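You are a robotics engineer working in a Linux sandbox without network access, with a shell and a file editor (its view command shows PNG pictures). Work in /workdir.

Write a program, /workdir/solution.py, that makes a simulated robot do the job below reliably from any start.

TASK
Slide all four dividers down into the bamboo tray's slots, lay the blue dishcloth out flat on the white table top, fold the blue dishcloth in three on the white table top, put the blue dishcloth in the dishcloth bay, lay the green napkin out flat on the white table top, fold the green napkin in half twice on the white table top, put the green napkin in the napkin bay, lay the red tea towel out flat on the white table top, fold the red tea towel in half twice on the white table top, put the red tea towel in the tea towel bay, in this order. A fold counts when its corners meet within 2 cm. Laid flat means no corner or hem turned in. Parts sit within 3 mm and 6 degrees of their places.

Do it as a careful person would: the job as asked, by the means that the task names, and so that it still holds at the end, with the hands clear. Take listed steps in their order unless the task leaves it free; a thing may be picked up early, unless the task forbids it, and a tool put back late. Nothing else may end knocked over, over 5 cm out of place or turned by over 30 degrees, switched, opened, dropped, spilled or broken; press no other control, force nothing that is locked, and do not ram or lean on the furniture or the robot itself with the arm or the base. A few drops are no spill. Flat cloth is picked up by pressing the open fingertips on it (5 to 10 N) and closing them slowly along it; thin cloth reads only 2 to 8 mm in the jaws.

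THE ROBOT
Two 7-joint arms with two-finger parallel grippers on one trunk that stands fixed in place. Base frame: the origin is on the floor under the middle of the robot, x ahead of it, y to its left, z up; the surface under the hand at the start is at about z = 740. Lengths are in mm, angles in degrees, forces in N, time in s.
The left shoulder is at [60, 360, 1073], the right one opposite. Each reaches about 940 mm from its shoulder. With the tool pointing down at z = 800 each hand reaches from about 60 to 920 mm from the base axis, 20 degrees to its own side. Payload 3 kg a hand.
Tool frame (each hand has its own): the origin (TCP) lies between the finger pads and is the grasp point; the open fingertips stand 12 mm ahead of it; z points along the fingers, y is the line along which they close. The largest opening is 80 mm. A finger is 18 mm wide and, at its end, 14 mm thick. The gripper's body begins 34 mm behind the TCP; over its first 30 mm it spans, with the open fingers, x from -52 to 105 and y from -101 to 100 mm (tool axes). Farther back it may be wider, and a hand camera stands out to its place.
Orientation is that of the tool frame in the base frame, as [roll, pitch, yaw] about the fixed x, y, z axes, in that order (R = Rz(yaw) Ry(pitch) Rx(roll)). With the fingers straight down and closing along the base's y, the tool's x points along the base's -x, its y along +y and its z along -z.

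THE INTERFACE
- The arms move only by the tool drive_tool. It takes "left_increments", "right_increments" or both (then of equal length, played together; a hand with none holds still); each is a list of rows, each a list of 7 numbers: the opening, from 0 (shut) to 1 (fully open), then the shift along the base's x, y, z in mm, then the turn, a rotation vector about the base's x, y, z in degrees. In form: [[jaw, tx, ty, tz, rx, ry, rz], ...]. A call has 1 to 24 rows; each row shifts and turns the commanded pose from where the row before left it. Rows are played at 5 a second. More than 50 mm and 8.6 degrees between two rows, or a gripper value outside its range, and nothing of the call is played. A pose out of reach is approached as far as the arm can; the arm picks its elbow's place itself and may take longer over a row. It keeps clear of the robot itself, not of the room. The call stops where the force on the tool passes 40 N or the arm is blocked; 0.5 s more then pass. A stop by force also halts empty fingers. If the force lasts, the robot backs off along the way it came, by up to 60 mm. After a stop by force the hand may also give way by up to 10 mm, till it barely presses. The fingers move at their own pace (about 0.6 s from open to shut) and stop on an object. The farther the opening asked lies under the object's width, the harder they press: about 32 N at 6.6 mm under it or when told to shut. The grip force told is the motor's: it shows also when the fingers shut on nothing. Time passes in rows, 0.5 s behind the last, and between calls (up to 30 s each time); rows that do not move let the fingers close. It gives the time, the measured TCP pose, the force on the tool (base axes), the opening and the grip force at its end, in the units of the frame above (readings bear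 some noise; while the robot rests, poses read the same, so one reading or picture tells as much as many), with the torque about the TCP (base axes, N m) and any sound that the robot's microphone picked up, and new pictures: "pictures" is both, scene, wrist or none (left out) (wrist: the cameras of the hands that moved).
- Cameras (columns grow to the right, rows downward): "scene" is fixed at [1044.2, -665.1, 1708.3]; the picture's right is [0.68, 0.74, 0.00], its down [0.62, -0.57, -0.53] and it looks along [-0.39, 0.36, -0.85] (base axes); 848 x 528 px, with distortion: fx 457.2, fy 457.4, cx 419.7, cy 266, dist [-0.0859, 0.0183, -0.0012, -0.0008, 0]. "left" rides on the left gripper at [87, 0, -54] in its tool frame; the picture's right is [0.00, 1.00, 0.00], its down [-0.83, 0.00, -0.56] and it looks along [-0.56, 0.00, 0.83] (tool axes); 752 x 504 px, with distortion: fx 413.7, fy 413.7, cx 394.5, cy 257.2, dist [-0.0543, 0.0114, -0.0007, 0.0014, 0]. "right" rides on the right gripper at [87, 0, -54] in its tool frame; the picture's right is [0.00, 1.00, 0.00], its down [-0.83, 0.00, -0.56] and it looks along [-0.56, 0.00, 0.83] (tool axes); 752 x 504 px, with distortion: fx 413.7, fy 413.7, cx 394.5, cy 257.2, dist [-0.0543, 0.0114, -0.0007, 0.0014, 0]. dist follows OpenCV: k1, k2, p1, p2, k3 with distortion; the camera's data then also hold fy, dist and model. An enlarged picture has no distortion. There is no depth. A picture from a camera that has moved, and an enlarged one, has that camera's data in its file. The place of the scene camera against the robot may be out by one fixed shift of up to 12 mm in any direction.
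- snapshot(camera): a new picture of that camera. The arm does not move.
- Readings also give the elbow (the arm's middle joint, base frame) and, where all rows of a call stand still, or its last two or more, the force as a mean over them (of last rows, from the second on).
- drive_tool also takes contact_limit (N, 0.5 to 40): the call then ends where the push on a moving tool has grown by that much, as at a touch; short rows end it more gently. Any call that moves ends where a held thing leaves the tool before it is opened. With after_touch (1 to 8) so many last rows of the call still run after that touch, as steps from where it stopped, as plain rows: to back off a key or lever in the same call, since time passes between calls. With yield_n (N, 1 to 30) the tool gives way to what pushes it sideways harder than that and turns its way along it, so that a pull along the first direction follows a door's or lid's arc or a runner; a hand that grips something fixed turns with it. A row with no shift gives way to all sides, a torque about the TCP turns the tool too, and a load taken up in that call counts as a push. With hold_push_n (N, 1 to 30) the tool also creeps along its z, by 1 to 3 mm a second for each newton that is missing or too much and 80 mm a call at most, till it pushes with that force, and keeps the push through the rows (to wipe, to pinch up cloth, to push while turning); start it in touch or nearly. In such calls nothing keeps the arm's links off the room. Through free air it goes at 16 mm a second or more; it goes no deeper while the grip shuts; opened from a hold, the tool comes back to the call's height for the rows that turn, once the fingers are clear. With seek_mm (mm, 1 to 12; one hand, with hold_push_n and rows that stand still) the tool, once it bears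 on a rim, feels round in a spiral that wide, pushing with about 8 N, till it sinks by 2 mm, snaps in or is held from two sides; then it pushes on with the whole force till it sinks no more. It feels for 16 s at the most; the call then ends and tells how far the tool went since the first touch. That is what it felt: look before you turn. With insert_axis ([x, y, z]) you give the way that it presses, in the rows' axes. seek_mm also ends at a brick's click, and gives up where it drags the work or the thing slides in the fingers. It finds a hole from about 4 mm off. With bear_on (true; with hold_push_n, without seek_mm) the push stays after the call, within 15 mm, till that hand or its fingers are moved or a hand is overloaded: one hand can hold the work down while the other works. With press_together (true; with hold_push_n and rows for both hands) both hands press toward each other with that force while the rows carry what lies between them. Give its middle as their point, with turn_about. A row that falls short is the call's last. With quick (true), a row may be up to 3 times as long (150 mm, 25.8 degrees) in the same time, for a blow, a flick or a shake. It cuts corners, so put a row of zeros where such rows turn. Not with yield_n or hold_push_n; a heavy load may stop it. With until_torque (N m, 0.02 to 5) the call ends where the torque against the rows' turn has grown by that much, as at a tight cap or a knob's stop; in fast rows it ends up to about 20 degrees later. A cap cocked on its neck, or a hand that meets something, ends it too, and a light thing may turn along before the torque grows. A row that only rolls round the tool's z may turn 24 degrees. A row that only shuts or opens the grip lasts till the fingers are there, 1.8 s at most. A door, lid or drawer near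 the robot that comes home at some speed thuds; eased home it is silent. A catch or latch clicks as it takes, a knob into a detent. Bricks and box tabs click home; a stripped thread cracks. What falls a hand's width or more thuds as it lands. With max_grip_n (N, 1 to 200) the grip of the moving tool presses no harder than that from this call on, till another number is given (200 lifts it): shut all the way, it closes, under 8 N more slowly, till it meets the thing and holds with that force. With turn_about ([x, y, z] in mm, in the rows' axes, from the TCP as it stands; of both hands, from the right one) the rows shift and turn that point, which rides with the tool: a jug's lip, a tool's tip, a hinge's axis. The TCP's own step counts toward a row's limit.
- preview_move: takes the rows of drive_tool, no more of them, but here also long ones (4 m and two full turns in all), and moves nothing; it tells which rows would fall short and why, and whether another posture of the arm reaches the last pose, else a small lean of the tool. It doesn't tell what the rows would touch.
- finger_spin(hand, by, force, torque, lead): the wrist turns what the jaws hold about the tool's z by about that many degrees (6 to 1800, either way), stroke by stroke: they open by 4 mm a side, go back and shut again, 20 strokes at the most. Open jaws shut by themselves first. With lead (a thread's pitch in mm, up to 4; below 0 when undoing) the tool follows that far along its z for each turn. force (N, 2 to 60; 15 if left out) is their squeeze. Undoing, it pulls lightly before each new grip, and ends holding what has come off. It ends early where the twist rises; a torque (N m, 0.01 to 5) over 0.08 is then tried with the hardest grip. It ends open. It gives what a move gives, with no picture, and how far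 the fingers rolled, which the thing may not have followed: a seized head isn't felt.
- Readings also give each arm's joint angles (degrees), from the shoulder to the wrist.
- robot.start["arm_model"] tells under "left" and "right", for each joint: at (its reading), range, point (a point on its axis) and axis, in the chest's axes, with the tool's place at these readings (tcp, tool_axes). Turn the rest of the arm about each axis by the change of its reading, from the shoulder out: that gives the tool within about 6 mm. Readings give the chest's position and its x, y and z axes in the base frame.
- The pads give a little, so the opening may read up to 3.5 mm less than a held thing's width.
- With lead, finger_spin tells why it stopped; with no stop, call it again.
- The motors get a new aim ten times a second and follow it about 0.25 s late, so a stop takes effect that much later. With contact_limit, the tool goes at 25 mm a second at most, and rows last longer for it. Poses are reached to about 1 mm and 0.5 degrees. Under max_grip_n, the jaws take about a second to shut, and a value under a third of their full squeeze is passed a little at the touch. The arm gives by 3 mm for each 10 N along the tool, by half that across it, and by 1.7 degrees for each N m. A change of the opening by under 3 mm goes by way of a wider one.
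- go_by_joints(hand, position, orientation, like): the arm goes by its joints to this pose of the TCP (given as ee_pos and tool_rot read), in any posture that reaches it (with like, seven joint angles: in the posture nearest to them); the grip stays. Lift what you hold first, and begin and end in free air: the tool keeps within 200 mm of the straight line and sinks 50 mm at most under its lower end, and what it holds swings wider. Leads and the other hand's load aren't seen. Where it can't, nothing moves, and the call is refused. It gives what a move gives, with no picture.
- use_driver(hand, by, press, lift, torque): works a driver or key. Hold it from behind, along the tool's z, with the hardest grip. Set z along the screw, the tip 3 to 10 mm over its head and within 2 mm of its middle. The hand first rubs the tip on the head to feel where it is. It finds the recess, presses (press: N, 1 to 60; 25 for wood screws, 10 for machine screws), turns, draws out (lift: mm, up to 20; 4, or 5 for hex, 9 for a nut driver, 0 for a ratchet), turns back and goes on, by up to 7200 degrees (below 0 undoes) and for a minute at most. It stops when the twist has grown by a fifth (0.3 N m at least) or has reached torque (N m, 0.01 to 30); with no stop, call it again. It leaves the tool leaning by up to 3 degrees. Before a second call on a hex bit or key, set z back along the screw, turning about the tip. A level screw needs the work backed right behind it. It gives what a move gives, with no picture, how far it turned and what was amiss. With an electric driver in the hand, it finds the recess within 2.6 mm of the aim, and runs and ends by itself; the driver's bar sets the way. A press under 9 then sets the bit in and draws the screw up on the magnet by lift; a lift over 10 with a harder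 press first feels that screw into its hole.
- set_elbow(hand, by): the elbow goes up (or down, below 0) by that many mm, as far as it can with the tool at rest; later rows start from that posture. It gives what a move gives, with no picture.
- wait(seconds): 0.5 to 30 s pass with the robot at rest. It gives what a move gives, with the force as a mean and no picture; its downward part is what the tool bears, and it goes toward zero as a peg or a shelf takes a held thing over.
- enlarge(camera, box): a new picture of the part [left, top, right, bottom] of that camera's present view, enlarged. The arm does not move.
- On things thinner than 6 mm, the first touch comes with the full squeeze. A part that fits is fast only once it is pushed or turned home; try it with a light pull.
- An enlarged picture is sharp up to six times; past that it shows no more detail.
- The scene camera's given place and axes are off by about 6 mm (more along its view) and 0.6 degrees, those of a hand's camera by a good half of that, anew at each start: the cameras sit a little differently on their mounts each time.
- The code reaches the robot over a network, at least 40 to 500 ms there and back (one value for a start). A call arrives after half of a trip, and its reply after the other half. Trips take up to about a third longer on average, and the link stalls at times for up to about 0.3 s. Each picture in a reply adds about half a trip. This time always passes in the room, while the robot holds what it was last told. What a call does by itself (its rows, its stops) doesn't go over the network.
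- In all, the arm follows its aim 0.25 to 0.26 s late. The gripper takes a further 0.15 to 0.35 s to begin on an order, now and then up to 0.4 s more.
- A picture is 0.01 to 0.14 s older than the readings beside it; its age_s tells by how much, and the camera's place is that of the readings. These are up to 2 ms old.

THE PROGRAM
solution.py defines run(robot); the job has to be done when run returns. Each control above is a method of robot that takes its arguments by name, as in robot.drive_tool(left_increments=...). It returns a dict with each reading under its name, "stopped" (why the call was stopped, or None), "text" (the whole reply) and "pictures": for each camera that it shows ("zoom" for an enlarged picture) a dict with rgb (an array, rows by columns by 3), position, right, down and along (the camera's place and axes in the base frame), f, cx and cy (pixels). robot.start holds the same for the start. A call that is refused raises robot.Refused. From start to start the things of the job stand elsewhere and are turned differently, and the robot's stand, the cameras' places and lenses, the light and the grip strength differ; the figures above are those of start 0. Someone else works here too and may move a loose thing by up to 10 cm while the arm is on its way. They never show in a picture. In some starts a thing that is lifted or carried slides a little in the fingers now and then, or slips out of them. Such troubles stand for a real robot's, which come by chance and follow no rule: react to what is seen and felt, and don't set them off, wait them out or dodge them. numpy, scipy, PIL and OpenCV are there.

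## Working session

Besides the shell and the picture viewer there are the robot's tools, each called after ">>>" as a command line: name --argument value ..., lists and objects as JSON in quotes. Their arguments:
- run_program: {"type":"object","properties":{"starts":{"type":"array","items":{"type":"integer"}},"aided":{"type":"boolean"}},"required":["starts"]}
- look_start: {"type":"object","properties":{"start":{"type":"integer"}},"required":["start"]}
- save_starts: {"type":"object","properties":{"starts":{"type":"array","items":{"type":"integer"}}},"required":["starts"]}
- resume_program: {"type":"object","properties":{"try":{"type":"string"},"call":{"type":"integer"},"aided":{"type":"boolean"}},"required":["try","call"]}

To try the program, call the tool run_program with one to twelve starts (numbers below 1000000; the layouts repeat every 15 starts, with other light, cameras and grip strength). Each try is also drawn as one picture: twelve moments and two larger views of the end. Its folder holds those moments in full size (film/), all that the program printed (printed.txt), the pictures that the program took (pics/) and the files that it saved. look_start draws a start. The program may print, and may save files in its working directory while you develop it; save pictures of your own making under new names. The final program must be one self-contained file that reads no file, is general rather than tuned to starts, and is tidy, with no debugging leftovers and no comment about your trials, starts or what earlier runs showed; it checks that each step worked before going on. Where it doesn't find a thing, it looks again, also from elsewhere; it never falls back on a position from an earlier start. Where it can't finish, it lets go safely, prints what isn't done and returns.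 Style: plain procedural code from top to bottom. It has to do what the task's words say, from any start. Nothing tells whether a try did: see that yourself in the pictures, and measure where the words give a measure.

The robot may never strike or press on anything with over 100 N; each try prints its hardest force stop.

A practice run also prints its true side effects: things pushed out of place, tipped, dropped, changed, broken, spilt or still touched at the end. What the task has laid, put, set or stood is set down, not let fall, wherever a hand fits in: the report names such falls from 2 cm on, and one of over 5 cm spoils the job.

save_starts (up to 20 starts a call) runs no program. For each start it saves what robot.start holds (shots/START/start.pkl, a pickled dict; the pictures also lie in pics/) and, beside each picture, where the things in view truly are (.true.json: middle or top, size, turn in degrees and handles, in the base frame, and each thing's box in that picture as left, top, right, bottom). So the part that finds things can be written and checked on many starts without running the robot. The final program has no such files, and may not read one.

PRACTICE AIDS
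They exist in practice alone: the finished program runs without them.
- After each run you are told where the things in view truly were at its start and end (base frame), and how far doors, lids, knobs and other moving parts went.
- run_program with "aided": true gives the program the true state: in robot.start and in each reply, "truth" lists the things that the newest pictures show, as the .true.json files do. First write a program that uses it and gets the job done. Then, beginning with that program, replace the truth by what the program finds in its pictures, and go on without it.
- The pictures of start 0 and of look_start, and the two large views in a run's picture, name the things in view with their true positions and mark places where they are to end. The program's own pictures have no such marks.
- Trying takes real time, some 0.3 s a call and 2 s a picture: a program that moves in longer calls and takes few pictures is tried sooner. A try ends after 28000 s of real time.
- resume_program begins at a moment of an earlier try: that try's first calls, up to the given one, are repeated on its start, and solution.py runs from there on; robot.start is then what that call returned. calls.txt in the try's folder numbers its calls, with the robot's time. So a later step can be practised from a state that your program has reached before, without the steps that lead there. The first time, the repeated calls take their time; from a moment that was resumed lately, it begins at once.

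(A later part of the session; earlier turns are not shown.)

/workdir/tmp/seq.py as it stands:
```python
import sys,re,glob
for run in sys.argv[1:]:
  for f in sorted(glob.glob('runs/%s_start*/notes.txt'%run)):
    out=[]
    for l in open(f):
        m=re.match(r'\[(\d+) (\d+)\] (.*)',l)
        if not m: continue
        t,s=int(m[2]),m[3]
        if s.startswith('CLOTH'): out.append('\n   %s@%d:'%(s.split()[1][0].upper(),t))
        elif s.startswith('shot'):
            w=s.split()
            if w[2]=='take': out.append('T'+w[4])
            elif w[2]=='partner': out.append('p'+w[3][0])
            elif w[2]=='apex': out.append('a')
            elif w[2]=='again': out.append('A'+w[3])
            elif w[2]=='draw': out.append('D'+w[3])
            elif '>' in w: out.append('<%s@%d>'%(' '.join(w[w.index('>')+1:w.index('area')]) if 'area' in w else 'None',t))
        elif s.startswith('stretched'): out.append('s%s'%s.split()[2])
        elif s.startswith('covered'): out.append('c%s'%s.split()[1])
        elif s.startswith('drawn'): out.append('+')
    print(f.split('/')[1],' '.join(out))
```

>>> run_program --starts '[192,193,194,195,196,197,198,199,200,201,202,203]' --aided true

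```text
start 192: the program ran to its end; ended at 903 s after 348 calls; force stops 5, the hardest at 40 N; side effects: wl napkin is still touched; picture: runs/040_start192/film.png
truly, at the start (base frame, mm): tray divider middle [561.0, -186.0, 760.0], turned -83.0 degrees; tray divider middle [617.0, -148.0, 760.0], turned -91.0 degrees; tray divider middle [664.0, -155.0, 760.0], turned -95.0 degrees; tray divider middle [851.0, -221.0, 760.0], turned -108.0 degrees; blue dishcloth middle [554.0, 93.0, 755.0]; white table top top [820.0, -200.0, 740.0], turned -90.0 degrees; dishcloth bay top [575.0, -555.0, 745.0], turned -90.0 degrees; green napkin middle [811.0, 87.0, 756.0]; napkin bay top [725.0, -555.0, 745.0], turned -90.0 degrees; red tea towel middle [661.0, 354.0, 760.0]; tea towel bay top [902.0, -555.0, 745.0], turned -90.0 degrees; bamboo drawer tray middle [752.0, -555.0, 763.0], turned -90.0 degrees
truly, at the end (base frame, mm): tray divider middle [507.0, -555.0, 765.0], turned -90.0 degrees; tray divider middle [634.0, -556.0, 765.0], turned -90.0 degrees; tray divider middle [807.0, -557.0, 765.0], turned -90.0 degrees; tray divider middle [987.0, -559.0, 765.0], turned -90.0 degrees; blue dishcloth middle [568.0, -564.0, 756.0]; white table top top [820.0, -200.0, 740.0], turned -90.0 degrees; dishcloth bay top [570.0, -555.0, 745.0], turned -90.0 degrees; green napkin middle [630.0, -307.0, 1002.0]; napkin bay top [720.0, -556.0, 745.0], turned -90.0 degrees; red tea towel middle [661.0, 354.0, 760.0]; tea towel bay top [897.0, -558.0, 745.0], turned -90.0 degrees

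start 193: the program ran to its end; ended at 806 s after 297 calls; force stops 2, the hardest at 40 N; side effects: none; picture: runs/040_start193/film.png
truly, at the start (base frame, mm): tray divider middle [510.0, -120.0, 760.0], turned -90.0 degrees; tray divider middle [598.0, -109.0, 760.0], turned 68.0 degrees; tray divider middle [475.0, -126.0, 760.0], turned -92.0 degrees; tray divider middle [700.0, -131.0, 760.0], turned -91.0 degrees; blue dishcloth middle [585.0, 197.0, 755.0]; white table top top [820.0, -100.0, 740.0], turned -90.0 degrees; dishcloth bay top [575.0, -455.0, 745.0], turned -90.0 degrees; green napkin middle [835.0, 185.0, 758.0]; napkin bay top [725.0, -455.0, 745.0], turned -90.0 degrees; red tea towel middle [695.0, 436.0, 759.0]; tea towel bay top [902.0, -455.0, 745.0], turned -90.0 degrees; bamboo drawer tray middle [752.0, -455.0, 763.0], turned -90.0 degrees
truly, at the end (base frame, mm): tray divider middle [509.0, -454.0, 765.0], turned -90.0 degrees; tray divider middle [636.0, -454.0, 765.0], turned 90.0 degrees; tray divider middle [810.0, -453.0, 765.0], turned -90.0 degrees; tray divider middle [989.0, -454.0, 765.0], turned -90.0 degrees; blue dishcloth middle [576.0, -695.0, 760.0]; white table top top [820.0, -100.0, 740.0], turned -90.0 degrees; dishcloth bay top [573.0, -453.0, 745.0], turned -90.0 degrees; green napkin middle [719.0, -454.0, 748.0]; napkin bay top [723.0, -453.0, 745.0], turned -90.0 degrees; red tea towel middle [892.0, -457.0, 750.0]; tea towel bay top [899.0, -453.0, 745.0], turned -90.0 degrees; bamboo drawer tray middle [749.0, -453.0, 763.0], turned -90.0 degrees

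start 194: the program ran to its end; ended at 901 s after 330 calls; force stops 0; side effects: none; picture: runs/040_start194/film.png
truly, at the start (base frame, mm): tray divider middle [502.0, -123.0, 760.0], turned -88.0 degrees; tray divider middle [639.0, -80.0, 760.0], turned -67.0 degrees; tray divider middle [867.0, -73.0, 760.0], turned -89.0 degrees; tray divider middle [770.0, -101.0, 760.0], turned -83.0 degrees; blue dishcloth middle [570.0, 202.0, 756.0]; white table top top [820.0, -100.0, 740.0], turned -90.0 degrees; dishcloth bay top [575.0, -455.0, 745.0], turned -90.0 degrees; green napkin middle [816.0, 187.0, 756.0]; napkin bay top [725.0, -455.0, 745.0], turned -90.0 degrees; red tea towel middle [675.0, 426.0, 759.0]; tea towel bay top [902.0, -455.0, 745.0], turned -90.0 degrees; bamboo drawer tray middle [752.0, -455.0, 763.0], turned -90.0 degrees
truly, at the end (base frame, mm): tray divider middle [511.0, -452.0, 765.0], turned -90.0 degrees; tray divider middle [638.0, -452.0, 765.0], turned -90.0 degrees; tray divider middle [991.0, -454.0, 765.0], turned -90.0 degrees; tray divider middle [811.0, -453.0, 765.0], turned -90.0 degrees; blue dishcloth middle [562.0, -700.0, 766.0]; white table top top [820.0, -100.0, 740.0], turned -90.0 degrees; dishcloth bay top [574.0, -452.0, 745.0], turned -90.0 degrees; green napkin middle [729.0, -470.0, 749.0]; napkin bay top [724.0, -452.0, 745.0], turned -90.0 degrees; red tea towel middle [901.0, -453.0, 749.0]; tea towel bay top [901.0, -453.0, 745.0], turned -90.0 degrees; bamboo drawer tray middle [751.0, -452.0, 763.0], turned -90.0 degrees

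start 195: the program ran to its end; ended at 1002 s after 382 calls; force stops 4, the hardest at 40 N; side effects: none; picture: runs/040_start195/film.png
truly, at the start (base frame, mm): tray divider middle [514.0, -163.0, 760.0], turned -85.0 degrees; tray divider middle [582.0, -229.0, 760.0], turned -83.0 degrees; tray divider middle [654.0, -225.0, 760.0], turned -91.0 degrees; tray divider middle [829.0, -235.0, 760.0], turned 128.0 degrees; blue dishcloth middle [560.0, 104.0, 755.0]; white table top top [820.0, -200.0, 740.0], turned -90.0 degrees; dishcloth bay top [575.0, -555.0, 745.0], turned -90.0 degrees; green napkin middle [815.0, 99.0, 756.0]; napkin bay top [725.0, -555.0, 745.0], turned -90.0 degrees; red tea towel middle [696.0, 326.0, 766.0]; tea towel bay top [902.0, -555.0, 745.0], turned -90.0 degrees
truly, at the end (base frame, mm): tray divider middle [511.0, -555.0, 765.0], turned -90.0 degrees; tray divider middle [638.0, -555.0, 765.0], turned -90.0 degrees; tray divider middle [811.0, -555.0, 765.0], turned -90.0 degrees; tray divider middle [991.0, -555.0, 765.0], turned 90.0 degrees; blue dishcloth middle [578.0, -563.0, 757.0]; white table top top [820.0, -200.0, 740.0], turned -90.0 degrees; dishcloth bay top [575.0, -555.0, 745.0], turned -90.0 degrees; green napkin middle [721.0, -557.0, 748.0]; napkin bay top [725.0, -555.0, 745.0], turned -90.0 degrees; red tea towel middle [902.0, -557.0, 749.0]; tea towel bay top [901.0, -554.0, 745.0], turned -90.0 degrees; bamboo drawer tray middle [751.0, -555.0, 763.0], turned -90.0 degrees

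start 196: the program ran to its end; ended at 900 s after 369 calls; force stops 3, the hardest at 40 N; side effects: wl napkin is still touched; picture: runs/040_start196/film.png
truly, at the start (base frame, mm): tray divider middle [525.0, -196.0, 760.0], turned 85.0 degrees; tray divider middle [595.0, -228.0, 760.0], turned -86.0 degrees; tray divider middle [659.0, -128.0, 760.0], turned -90.0 degrees; tray divider middle [874.0, -220.0, 760.0], turned 86.0 degrees; blue dishcloth middle [569.0, 85.0, 755.0]; white table top top [820.0, -200.0, 740.0], turned -90.0 degrees; dishcloth bay top [575.0, -555.0, 745.0], turned -90.0 degrees; green napkin middle [833.0, 88.0, 758.0]; napkin bay top [725.0, -555.0, 745.0], turned -90.0 degrees; red tea towel middle [669.0, 342.0, 758.0]; tea towel bay top [902.0, -555.0, 745.0], turned -90.0 degrees
truly, at the end (base frame, mm): tray divider middle [507.0, -555.0, 765.0], turned 90.0 degrees; tray divider middle [634.0, -555.0, 765.0], turned -90.0 degrees; tray divider middle [807.0, -555.0, 765.0], turned -90.0 degrees; tray divider middle [987.0, -555.0, 765.0], turned 90.0 degrees; blue dishcloth middle [571.0, -807.0, 767.0]; white table top top [820.0, -200.0, 740.0], turned -90.0 degrees; dishcloth bay top [570.0, -554.0, 745.0], turned -90.0 degrees; green napkin middle [614.0, -16.0, 742.0]; napkin bay top [720.0, -554.0, 745.0], turned -90.0 degrees; red tea towel middle [669.0, 342.0, 758.0]; tea towel bay top [897.0, -554.0, 745.0], turned -90.0 degrees; bamboo drawer tray middle [747.0, -554.0, 763.0], turned -90.0 degrees

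start 197: the program ran to its end; ended at 904 s after 401 calls; force stops 1, the hardest at 42 N; side effects: none; picture: runs/040_start197/film.png
truly, at the start (base frame, mm): tray divider middle [552.0, -233.0, 760.0], turned -100.0 degrees; tray divider middle [643.0, -226.0, 760.0], turned -91.0 degrees; tray divider middle [706.0, -232.0, 760.0], turned -77.0 degrees; tray divider middle [844.0, -189.0, 760.0], turned 68.0 degrees; blue dishcloth middle [557.0, 93.0, 754.0]; white table top top [820.0, -200.0, 740.0], turned -90.0 degrees; dishcloth bay top [575.0, -555.0, 745.0], turned -90.0 degrees; green napkin middle [814.0, 87.0, 755.0]; napkin bay top [725.0, -555.0, 745.0], turned -90.0 degrees; red tea towel middle [684.0, 306.0, 759.0]; tea towel bay top [902.0, -555.0, 745.0], turned -90.0 degrees
truly, at the end (base frame, mm): tray divider middle [510.0, -558.0, 765.0], turned -90.0 degrees; tray divider middle [637.0, -558.0, 765.0], turned -90.0 degrees; tray divider middle [811.0, -557.0, 765.0], turned -90.0 degrees; tray divider middle [990.0, -556.0, 765.0], turned 90.0 degrees; blue dishcloth middle [567.0, -802.0, 768.0]; white table top top [820.0, -200.0, 740.0], turned -90.0 degrees; dishcloth bay top [574.0, -557.0, 745.0], turned -90.0 degrees; green napkin middle [719.0, -562.0, 748.0]; napkin bay top [724.0, -557.0, 745.0], turned -90.0 degrees; red tea towel middle [894.0, -559.0, 749.0]; tea towel bay top [900.0, -556.0, 745.0], turned -90.0 degrees; bamboo drawer tray middle [750.0, -557.0, 763.0], turned -90.0 degrees

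start 198: the program ran to its end; ended at 902 s after 355 calls; force stops 3, the hardest at 40 N; side effects: wl napkin is still touched; picture: runs/040_start198/film.png
truly, at the start (base frame, mm): tray divider middle [541.0, -120.0, 760.0], turned -78.0 degrees; tray divider middle [614.0, -92.0, 760.0], turned -92.0 degrees; tray divider middle [669.0, -19.0, 760.0], turned 87.0 degrees; tray divider middle [838.0, -93.0, 760.0], turned -64.0 degrees; blue dishcloth middle [570.0, 202.0, 756.0]; white table top top [820.0, -100.0, 740.0], turned -90.0 degrees; dishcloth bay top [575.0, -455.0, 745.0], turned -90.0 degrees; green napkin middle [791.0, 194.0, 757.0]; napkin bay top [725.0, -455.0, 745.0], turned -90.0 degrees; red tea towel middle [697.0, 456.0, 760.0]; tea towel bay top [902.0, -455.0, 745.0], turned -90.0 degrees
truly, at the end (base frame, mm): tray divider middle [512.0, -456.0, 765.0], turned -90.0 degrees; tray divider middle [640.0, -457.0, 765.0], turned -90.0 degrees; tray divider middle [813.0, -457.0, 765.0], turned 90.0 degrees; tray divider middle [993.0, -457.0, 765.0], turned -90.0 degrees; blue dishcloth middle [579.0, -465.0, 756.0]; white table top top [820.0, -100.0, 740.0], turned -90.0 degrees; dishcloth bay top [576.0, -456.0, 745.0], turned -90.0 degrees; green napkin middle [621.0, 54.0, 741.0]; napkin bay top [726.0, -456.0, 745.0], turned -90.0 degrees; red tea towel middle [698.0, 455.0, 760.0]; tea towel bay top [903.0, -457.0, 745.0], turned -90.0 degrees; bamboo drawer tray middle [753.0, -457.0, 763.0], turned -90.0 degrees

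start 199: the program ran to its end; ended at 963 s after 374 calls; force stops 3, the hardest at 40 N; side effects: wl napkin on the floor; wl towel is still touched; picture: runs/040_start199/film.png
truly, at the start (base frame, mm): tray divider middle [543.0, -125.0, 760.0], turned 101.0 degrees; tray divider middle [653.0, -8.0, 760.0], turned -85.0 degrees; tray divider middle [880.0, -132.0, 760.0], turned 75.0 degrees; tray divider middle [764.0, -117.0, 760.0], turned -99.0 degrees; blue dishcloth middle [558.0, 220.0, 754.0]; white table top top [820.0, -100.0, 740.0], turned -90.0 degrees; dishcloth bay top [575.0, -455.0, 745.0], turned -90.0 degrees; green napkin middle [827.0, 188.0, 755.0]; napkin bay top [725.0, -455.0, 745.0], turned -90.0 degrees; red tea towel middle [676.0, 466.0, 760.0]; tea towel bay top [902.0, -455.0, 745.0], turned -90.0 degrees
truly, at the end (base frame, mm): tray divider middle [511.0, -456.0, 765.0], turned 90.0 degrees; tray divider middle [639.0, -456.0, 765.0], turned -90.0 degrees; tray divider middle [992.0, -455.0, 765.0], turned 90.0 degrees; tray divider middle [812.0, -455.0, 765.0], turned -90.0 degrees; blue dishcloth middle [562.0, -693.0, 766.0]; white table top top [820.0, -100.0, 740.0], turned -90.0 degrees; dishcloth bay top [575.0, -455.0, 745.0], turned -90.0 degrees; napkin bay top [725.0, -455.0, 745.0], turned -90.0 degrees; red tea towel middle [652.0, 44.0, 744.0]; tea towel bay top [902.0, -455.0, 745.0], turned -90.0 degrees

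start 200: the program ran to its end; ended at 1011 s after 364 calls; force stops 1, the hardest at 40 N; side effects: none; picture: runs/040_start200/film.png
truly, at the start (base frame, mm): tray divider middle [511.0, -106.0, 760.0], turned -91.0 degrees; tray divider middle [818.0, -99.0, 760.0], turned 80.0 degrees; tray divider middle [674.0, -126.0, 760.0], turned -80.0 degrees; tray divider middle [758.0, -97.0, 760.0], turned -88.0 degrees; blue dishcloth middle [561.0, 207.0, 754.0]; white table top top [820.0, -100.0, 740.0], turned -90.0 degrees; dishcloth bay top [575.0, -455.0, 745.0], turned -90.0 degrees; green napkin middle [839.0, 221.0, 756.0]; napkin bay top [725.0, -455.0, 745.0], turned -90.0 degrees; red tea towel middle [704.0, 440.0, 760.0]; tea towel bay top [902.0, -455.0, 745.0], turned -90.0 degrees; bamboo drawer tray middle [752.0, -455.0, 763.0], turned -90.0 degrees
truly, at the end (base frame, mm): tray divider middle [514.0, -458.0, 765.0], turned -90.0 degrees; tray divider middle [995.0, -457.0, 765.0], turned 90.0 degrees; tray divider middle [642.0, -457.0, 765.0], turned -90.0 degrees; tray divider middle [815.0, -456.0, 765.0], turned -90.0 degrees; blue dishcloth middle [579.0, -709.0, 761.0]; white table top top [820.0, -100.0, 740.0], turned -90.0 degrees; dishcloth bay top [578.0, -457.0, 745.0], turned -90.0 degrees; green napkin middle [888.0, 405.0, 759.0]; napkin bay top [728.0, -457.0, 745.0], turned -90.0 degrees; red tea towel middle [659.0, 35.0, 744.0]; tea towel bay top [905.0, -457.0, 745.0], turned -90.0 degrees; bamboo drawer tray middle [755.0, -457.0, 763.0], turned -90.0 degrees

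start 201: the program ran to its end; ended at 902 s after 364 calls; force stops 4, the hardest at 40 N; side effects: wl napkin is still touched; picture: runs/040_start201/film.png
truly, at the start (base frame, mm): tray divider middle [546.0, -111.0, 760.0], turned -90.0 degrees; tray divider middle [592.0, -90.0, 760.0], turned -86.0 degrees; tray divider middle [672.0, -117.0, 760.0], turned 106.0 degrees; tray divider middle [787.0, -122.0, 760.0], turned 94.0 degrees; blue dishcloth middle [570.0, 202.0, 756.0]; white table top top [820.0, -100.0, 740.0], turned -90.0 degrees; dishcloth bay top [575.0, -455.0, 745.0], turned -90.0 degrees; green napkin middle [791.0, 194.0, 757.0]; napkin bay top [725.0, -455.0, 745.0], turned -90.0 degrees; red tea towel middle [682.0, 435.0, 761.0]; tea towel bay top [902.0, -455.0, 745.0], turned -90.0 degrees; bamboo drawer tray middle [752.0, -455.0, 763.0], turned -90.0 degrees
truly, at the end (base frame, mm): tray divider middle [508.0, -453.0, 765.0], turned -90.0 degrees; tray divider middle [635.0, -453.0, 765.0], turned -90.0 degrees; tray divider middle [809.0, -454.0, 765.0], turned 90.0 degrees; tray divider middle [989.0, -455.0, 765.0], turned 90.0 degrees; blue dishcloth middle [578.0, -461.0, 757.0]; white table top top [820.0, -100.0, 740.0], turned -90.0 degrees; dishcloth bay top [572.0, -453.0, 745.0], turned -90.0 degrees; green napkin middle [734.0, 71.0, 749.0]; napkin bay top [722.0, -453.0, 745.0], turned -90.0 degrees; red tea towel middle [682.0, 435.0, 761.0]; tea towel bay top [899.0, -454.0, 745.0], turned -90.0 degrees

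start 202: the program ran to its end; ended at 849 s after 343 calls; force stops 1, the hardest at 40 N; side effects: none; picture: runs/040_start202/film.png
truly, at the start (base frame, mm): tray divider middle [542.0, -163.0, 760.0], turned -100.0 degrees; tray divider middle [637.0, -81.0, 760.0], turned -93.0 degrees; tray divider middle [835.0, -141.0, 760.0], turned -89.0 degrees; tray divider middle [715.0, -115.0, 760.0], turned -91.0 degrees; blue dishcloth middle [554.0, 134.0, 755.0]; white table top top [820.0, -150.0, 740.0], turned -90.0 degrees; dishcloth bay top [575.0, -505.0, 745.0], turned -90.0 degrees; green napkin middle [803.0, 166.0, 759.0]; napkin bay top [725.0, -505.0, 745.0], turned -90.0 degrees; red tea towel middle [648.0, 387.0, 761.0]; tea towel bay top [902.0, -505.0, 745.0], turned -90.0 degrees; bamboo drawer tray middle [752.0, -505.0, 763.0], turned -90.0 degrees
truly, at the end (base frame, mm): tray divider middle [510.0, -507.0, 765.0], turned -90.0 degrees; tray divider middle [637.0, -507.0, 765.0], turned -90.0 degrees; tray divider middle [990.0, -507.0, 765.0], turned -90.0 degrees; tray divider middle [810.0, -507.0, 765.0], turned -90.0 degrees; blue dishcloth middle [565.0, -757.0, 761.0]; white table top top [820.0, -150.0, 740.0], turned -90.0 degrees; dishcloth bay top [574.0, -507.0, 745.0], turned -90.0 degrees; green napkin middle [721.0, -509.0, 748.0]; napkin bay top [724.0, -507.0, 745.0], turned -90.0 degrees; red tea towel middle [893.0, -506.0, 749.0]; tea towel bay top [900.0, -506.0, 745.0], turned -90.0 degrees; bamboo drawer tray middle [750.0, -507.0, 763.0], turned -90.0 degrees

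start 203: the program ran to its end; ended at 901 s after 367 calls; force stops 6, the hardest at 40 N; side effects: none; picture: runs/040_start203/film.png
truly, at the start (base frame, mm): tray divider middle [537.0, -195.0, 760.0], turned -102.0 degrees; tray divider middle [627.0, -202.0, 760.0], turned -96.0 degrees; tray divider middle [675.0, -210.0, 760.0], turned -90.0 degrees; tray divider middle [869.0, -225.0, 760.0], turned -109.0 degrees; blue dishcloth middle [570.0, 102.0, 756.0]; white table top top [820.0, -200.0, 740.0], turned -90.0 degrees; dishcloth bay top [575.0, -555.0, 745.0], turned -90.0 degrees; green napkin middle [791.0, 94.0, 757.0]; napkin bay top [725.0, -555.0, 745.0], turned -90.0 degrees; red tea towel middle [736.0, 334.0, 761.0]; tea towel bay top [902.0, -555.0, 745.0], turned -90.0 degrees
truly, at the end (base frame, mm): tray divider middle [509.0, -554.0, 765.0], turned -90.0 degrees; tray divider middle [636.0, -555.0, 765.0], turned -90.0 degrees; tray divider middle [810.0, -555.0, 765.0], turned -90.0 degrees; tray divider middle [990.0, -556.0, 765.0], turned -90.0 degrees; blue dishcloth middle [597.0, -797.0, 760.0]; white table top top [820.0, -200.0, 740.0], turned -90.0 degrees; dishcloth bay top [573.0, -554.0, 745.0], turned -90.0 degrees; green napkin middle [882.0, 296.0, 757.0]; napkin bay top [723.0, -554.0, 745.0], turned -90.0 degrees; red tea towel middle [552.0, -71.0, 741.0]; tea towel bay top [899.0, -555.0, 745.0], turned -90.0 degrees
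```

```bash
cd /workdir; python3 tmp/seq.py 040; grep -E "DIVIDERS|UNDONE|edges|Traceback|Error" runs/040_start*/notes.txt | cut -c10-200
```

```text
040_start192 
   B@297: T0.47 pF s336 a s202 c0.99 D0.68 + A0.97 s220 c1.0 D0.76 + <flat@470> <folded@499> <in its bay@536> 
   G@542: T0.21 pF s334 a s208 c0.33 pB s248 pT s228 c0.64 pF s244 c0.44 pB s270 T0.48 pF
040_start193 
   G@212: T0.34 pB s299 a s176 c0.99 D0.63 + A0.84 s208 c1.0 D0.76 + <flat@385> <folded once@412> <folded@465> <in its bay@506> 
   R@506: T0.23 pF s433 a s337 c1.0 D0.83 + <flat@648> <folded once@678> <folded@721> <in its bay@773>
040_start194 
   R@250: T0.18 pF s432 a s311 c1.0 D0.74 + A0.97 s349 c1.0 D0.77 + A1.02 s346 c1.0 D0.71 + <flat@489> <folded once@522> <folded@565> <in its bay@617> 
   G@617: T0.21 pF s323 a s190 c1.0 D0.71 + <flat@743> <folded once@779> <folded@825> <in its bay@866>
040_start195 
   B@218: T0.45 pF s337 a s185 c1.0 D0.80 + <flat@331> <folded@354> <in its bay@392> 
   G@398: T0.22 pB s290 a s185 c1.0 D0.71 + <flat@515> <folded once@547> <folded@594> <in its bay@632> 
   R@632: T0.18 pF s400 a s307 c0.9 D0.55 + A0.89 s338 c1.0 D0.77 + A1.03 s352 c1.0 D0.76 + <flat@865> <folded once@892> <folded@940> <in its bay@988>
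040_start196 
   G@202: T0.28 pB s224 c0.02 pT s251 pF s258 a s187 c0.99 D0.67 + A0.98 s193 c1.0 D0.76 + <flat@445> <folded once@474> <crumpled@523> T0.27 pF s244 c0.65 pB s301 a s205 c0.97 D0.73 + <flat@682> <folded once@708> <folded once@726> <folded once@746> <crumpled@790> T0.27 pB s295 a s177 c1.0 D0.76 + A0.98
040_start197 
   R@291: T0.22 pF s370 pF s438 a s305 c1.0 D0.76 + A0.98 s355 c1.0 D0.85 + A1.02 s355 c1.0 D0.71 + <flat@520> <folded once@550> <folded@591> <in its bay@633> 
   G@633: T0.25 pB pB s281 a s184 c1.0 D0.71 + <flat@765> <folded once@796> <folded@845> <in its bay@877>
040_start198 
   B@271: T0.46 pF s333 a a s172 c1.0 D0.77 + <flat@409> <folded@436> <in its bay@471> 
   G@476: T0.22 pF s308 a pF s291 a s179 c0.99 D0.63 + <flat@656> <crumpled@685> A0.95 s229 c1.0 D0.73 + A1.01 s224 c1.0 D0.74 + T1.03 s211 c1.0 D0.81 + A1.01 s230 c1.0 D0.71 + A1.02
040_start199 
   G@202: T0.35 pF s334 a s204 c1.0 D0.74 + A0.97 s229 c1.0 D0.76 + <flat@361> <folded once@395> <crumpled@435> T0.27 pF s246 pT pT s266 a s182 c0.99 D0.61 + T0.95 pB s286 a pF s211 c0.78 
   R@741: T0.19 pF s390 a s331 c1.0 D0.70 + <flat@864> <folded once@891> <crumpled@934> T0.27 T0.26
040_start200 
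   R@252: T0.19 pF s394 a s324 c1.0 D0.79 + <flat@390> <crumpled@420> T0.49 T0.48 pF s349 c0.12 pT s357 c0.02 pF s347 c0.74 pT s410 a s314 c0.99 D0.67 + A0.99 s345 c1.0 D0.70 + A1.00 s345 c1.0 D0.70 + T1.00 s337 c1.0 D0.83 + <flat@897> <flat@925> <folded once@964> <folded@1007>
040_start201 
   B@239: T0.45 pF s330 a s183 c1.0 D0.77 + <flat@350> <folded@375> <in its bay@407> 
   G@412: T0.18 pF s164 c0.23 pT s261 a pT s249 pF s248 pT s198 c0.56 T0.23 pF pT T0.21 pF s263 a s175 c1.0 D0.59 + T0.81 s314 a a
040_start202 
   G@249: T0.31 pB s300 a s191 c0.94 D0.62 + A0.79 s200 c1.0 D0.76 + <flat@410> <folded once@436> <folded@476> <in its bay@515> 
   R@515: T0.23 pF s386 a s361 c0.92 D0.76 + A0.95 s349 c0.99 D0.70 + <flat@695> <folded once@723> <folded@772> <in its bay@820>
040_start203 
   R@219: T0.20 pF s395 a s228 c1.0 D0.83 + D1.00 + D1.02 + A1.02 s434 c0.0 T0.25 pF s218 c0.12 pT s422 a s207 c1.0 D0.89 + D0.99 + A1.01 s352 c1.0 D0.76 + <flat@638> <crumpled@661> A0.99 s349 c1.0 D0.78 + <flat@714> <folded once@741> <crumpled@797> T0.22 pF s432 a s336 c1.0
start192/notes.txt:[104 239] DIVIDERS True
start193/notes.txt:[72 168] DIVIDERS True
start193/notes.txt:[289 790] edges [26, 17, 31, 27]
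start193/notes.txt:[297 805] UNDONE ['lay out and fold the blue dishcloth and put it in its bay']
start194/notes.txt:[80 184] DIVIDERS True
start194/notes.txt:[322 884] edges [32, 32, 35, 34]
start194/notes.txt:[330 900] UNDONE ['lay out and fold the blue dishcloth and put it in its bay']
start195/notes.txt:[71 163] DIVIDERS True
start196/notes.txt:[80 164] DIVIDERS True
start197/notes.txt:[124 233] DIVIDERS True
start197/notes.txt:[393 893] edges [50, 53, 33, 34]
start197/notes.txt:[401 903] UNDONE ['lay out and fold the blue dishcloth and put it in its bay']
start198/notes.txt:[97 217] DIVIDERS True
start199/notes.txt:[80 164] DIVIDERS True
start200/notes.txt:[79 184] DIVIDERS True
start201/notes.txt:[88 186] DIVIDERS True
start202/notes.txt:[98 207] DIVIDERS True
start202/notes.txt:[335 835] edges [36, 36, 53, 34]
start202/notes.txt:[343 848] UNDONE ['lay out and fold the blue dishcloth and put it in its bay']
start203/notes.txt:[79 160] DIVIDERS True
```

```bash
cd /workdir; cat > tmp/fs.py <<'E'
"""Close-ups of the shots whose tag matches a pattern."""
import sys,glob,re,cv2,numpy as np,os
ims=[]
for d in sorted(glob.glob('runs/%s_start*'%sys.argv[1])):
    for l in open(d+'/notes.txt'):
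        m=re.search(r'shot (\d+) (%s) area \d+ at \[.*?\] \[(.*?)\] \[(.*?)\]'%sys.argv[2],l)
        if not m: continue
        f=d+'/c%02dt.png'%int(m[1])
        if not os.path.exists(f): f=d+'/f%02d.png'%int(m[1])
        im=cv2.resize(cv2.imread(f),(450,302),interpolation=cv2.INTER_AREA)
        g=m.groups()
        cv2.putText(im,'%s #%s %s %s'%(d[-3:],m[1],np.array(g[-2].split(),float).round().astype(int),np.array(g[-1].split(),float).round().astype(int)),(3,15),0,0.5,(255,0,0),2)
        ims.append(im)
o=int(sys.argv[3]) if len(sys.argv)>3 else 0
print(len(ims)); ims=ims[o:o+20]
while len(ims)%4: ims.append(ims[0]*0)
cv2.imwrite('tmp/m.png',np.vstack([np.hstack(ims[i:i+4]) for i in range(0,len(ims),4)]))
E
python3 tmp/fs.py 040 "folded > .*?"
```

```text
14
```

View /workdir/tmp/m.png

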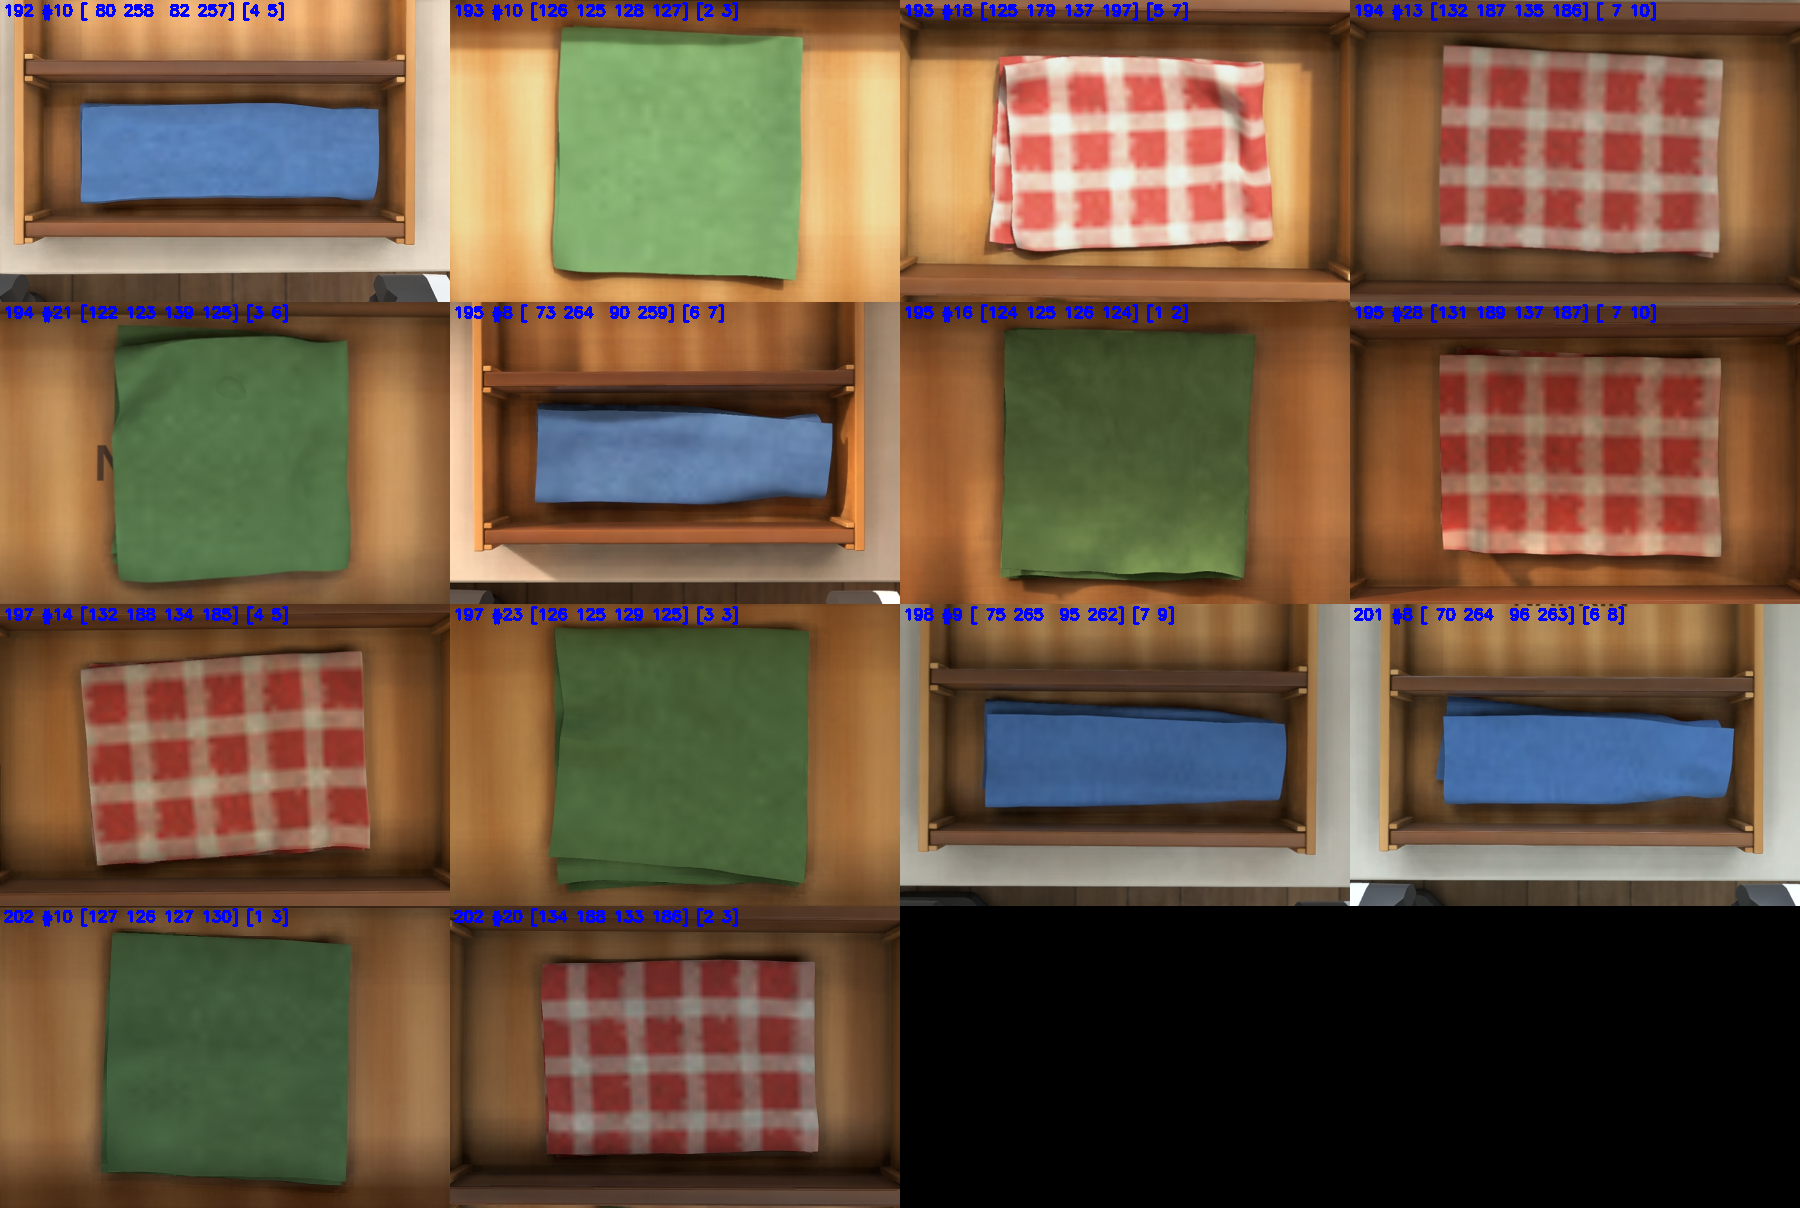

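```bash
cd /workdir; python3 tmp/fs.py 040 "flat > (folded|crumpled|flat)|folded once > (crumpled|folded once)"; for s in 196 198 199 200 203; do grep -B4 -E "(flat|once) > (crumpled|flat)|once > folded once" runs/040_start$s/notes.txt | cut -c1-170 | sed "s/^/$s /"; done
```

```text
15
196 [202 474] shot 10 flat > folded once area 32206 at [644.6 -44.8] [121.9 266.8 129.2 251. ] [ 8.6 11.2]
196 [207 490] pinch {'left': [50, 754.8, 3.9]}
196 [210 505] ridge 30 [3.5, 2.8] [-1.1  1.  26.5] [-0.  -0.6 20.6] None
196 [213 516] down [[3.4, [1.0, 0.5, -0.2]], [2.8, [0.2, 0.2, 0.6]]] 
196 [216 523] shot 11 folded once > crumpled area 17031 at [681.3 -51.9] [146.1 126.2 127.1 127.7] [ 9.7 12.6]
196 --
196 [287 693] across [2.2, 1.3] [-0.2  0.5  0. ] [ 0.4 -2.2  0. ] [[0.3, -0.2, -0.5], [-0.1, 1.3, 0.0]]
196 [289 701] down [[2.2, [0.1, -0.4, -0.2]], [1.3, [-0.3, -0.2, 0.3]]] 
196 [292 708] shot 18 flat > folded once area 31656 at [642.4 -40.9] [122.4 262.6 126.3 252.3] [12.1 15. ]
196 [297 719] pinch {'left': [50, 754.8, 1.9]}
196 [300 726] shot 19 folded once > folded once area 30740 at [640.5 -36.4] [121.5 261.9 123.1 246.8] [11.3 13.5]
196 [305 738] pinch {'left': [54, 754.8, 1.7]}
196 [308 746] shot 20 folded once > folded once area 31439 at [638.9 -37.1] [124.5 262.2 120.8 250.2] [4.5 5.9]
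196 [313 762] pinch {'left': [58, 754.8, 2.6]}
196 [316 772] ridge 30 [2.6, 1.6] [-1.3  0.4 26.4] [ 0.5 -0.7 19.7] None
196 [319 784] down [[2.6, [0.6, -0.6, -0.6]], [1.6, [0.9, -0.6, 0.7]]] 
196 [322 790] shot 21 folded once > crumpled area 16672 at [674.4 -51.9] [144.6 120.8 126.7 130.1] [ 7.8 10. ]
198 [253 635] unwind left [-70.4, 32.7, 118.5, 131.0, -67.0, 58.6, -99.4]
198 [258 651] drawn 850 0 {'left': array([130.7,   2. ,   0. ]), 'right': array([96.1, -2. ,  0. ])} None
198 [260 656] shot 16 crumpled > flat area 60458 at [617.2  70.9] [248.6 244.2 249.7 244.8] [8.2 9.2]
198 [264 671] pinch {'left': [42, 753.6, 5.1], 'right': [42, 753.6, 0.2]}
198 [267 685] shot 17 flat > crumpled area 59268 at [610.6  73.1] [244.  250.1 240.5 243. ] [8.  9.6]
199 [169 395] shot 8 flat > folded once area 31559 at [640.2  57.3] [255.1 126.5 252.9 121.6] [5.3 5.4]
199 [174 407] pinch {'left': [50, 754.7, 2.8]}
199 [177 417] ridge 30 [2.7, 3.4] [-1.1 -0.3 26.4] [-0.7  0.3 20.8] None
199 [180 429] down [[2.7, [-0.4, -0.8, 0.1]], [3.2, [-0.4, -0.1, 1.6]]] 
199 [183 435] shot 9 folded once > crumpled area 17169 at [688.8  42.1] [129.  124.6 128.9 146.7] [12.3 15.3]
199 --
199 [348 891] shot 25 flat > folded once area 49376 at [663.6  54.3] [130.  382.5 131.9 372.8] [6.9 7.4]
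199 [353 903] pinch {'left': [50, 755.2, 3.6]}
199 [356 914] ridge 30 [3.6, 4.2] [-1.2  0.4 26.8] [ 1.   0.3 20.3] None
199 [359 927] down [[3.5, [1.0, -0.3, 0.3]], [4.7, [-0.7, -0.5, 4.4]]] 
199 [362 934] shot 26 folded once > crumpled area 25869 at [657.2  48.1] [193.8 126.8 190.8 144.5] [6.6 9.9]
200 [148 390] shot 6 crumpled > flat area 95068 at [627.3  56. ] [257.8 364.3 262.5 367.4] [5.3 6.8]
200 [152 402] pinch {'left': [42, 754.1, 1.6], 'right': [42, 753.7, 2.5]}
200 [153 403] across [1.7, 2.5] [ 3.1 -1.3  0. ] [-0.8  2.5  0. ] [[0.9, -1.5, 0.8], [-1.0, -0.6, -0.6]]
200 [155 412] down [[1.7, [-0.1, 0.3, 1.4]], [2.5, [-0.1, -0.4, 1.2]]] 
200 [158 420] shot 7 flat > crumpled area 48036 at [667.3  39. ] [388.  123.1 368.  134.6] [21.5 25.3]
200 --
200 [322 880] shot 21 draw 0.83 area 80027 at [563.5  55.4] [220.  371.7 219.6 358.8] [6.  5.2]
200 [327 892] drawn 850 0 {'left': array([82.4,  2. ,  0. ]), 'right': array([82.9, -2. ,  0. ])} None
200 [329 897] shot 22 crumpled > flat area 97622 at [619.3  55.5] [263.3 372.1 265.3 368.1] [5.2 7.5]
200 [333 909] pinch {'left': [42, 754.1, 0.0], 'right': [42, 754.0, 2.4]}
200 [337 925] shot 23 flat > flat area 94958 at [622.3  55.6] [256.8 371.7 258.3 367.2] [5.5 7.8]
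203 [261 619] shot 16 draw 0.76 area 73203 at [554.7 -34.9] [201.1 374.  194.4 367.2] [6.6 4.7]
203 [266 633] drawn 850 0 {'left': array([108.8,   2. ,   0. ]), 'right': array([100.3,  -2. ,   0. ])} None
203 [268 638] shot 17 crumpled > flat area 99050 at [620.1 -34. ] [267.2 375.5 265.1 371.4] [8.3 5.3]
203 [272 650] pinch {'left': [42, 754.1, 0.0], 'right': [42, 754.0, 2.4]}
203 [276 661] shot 18 flat > crumpled area 95498 at [621.8 -33.4] [260.9 367.8 254.5 376.3] [ 7.4 10.8]
203 --
203 [317 774] ridge 30 [3.9, 3.9] [-0.8 -0.7 25.1] [-0.4  0.8 18.9] None
203 [319 782] short [258. 231. 207. 189. 177. 173. 138. 103.  68.  33.  31.] 3
203 [320 783] short [25.] 2
203 [322 785] down [[3.8, [0.1, -3.1, -2.2]], [3.9, [0.4, 2.8, 2.5]]] stopped in row 1 (left hand): the arm was blocked (forearm o
203 [328 797] shot 23 folded once > crumpled area 20929 at [657.2 -50.3] [161.1 136.5 142.7 140. ] [6.2 8.6]
```

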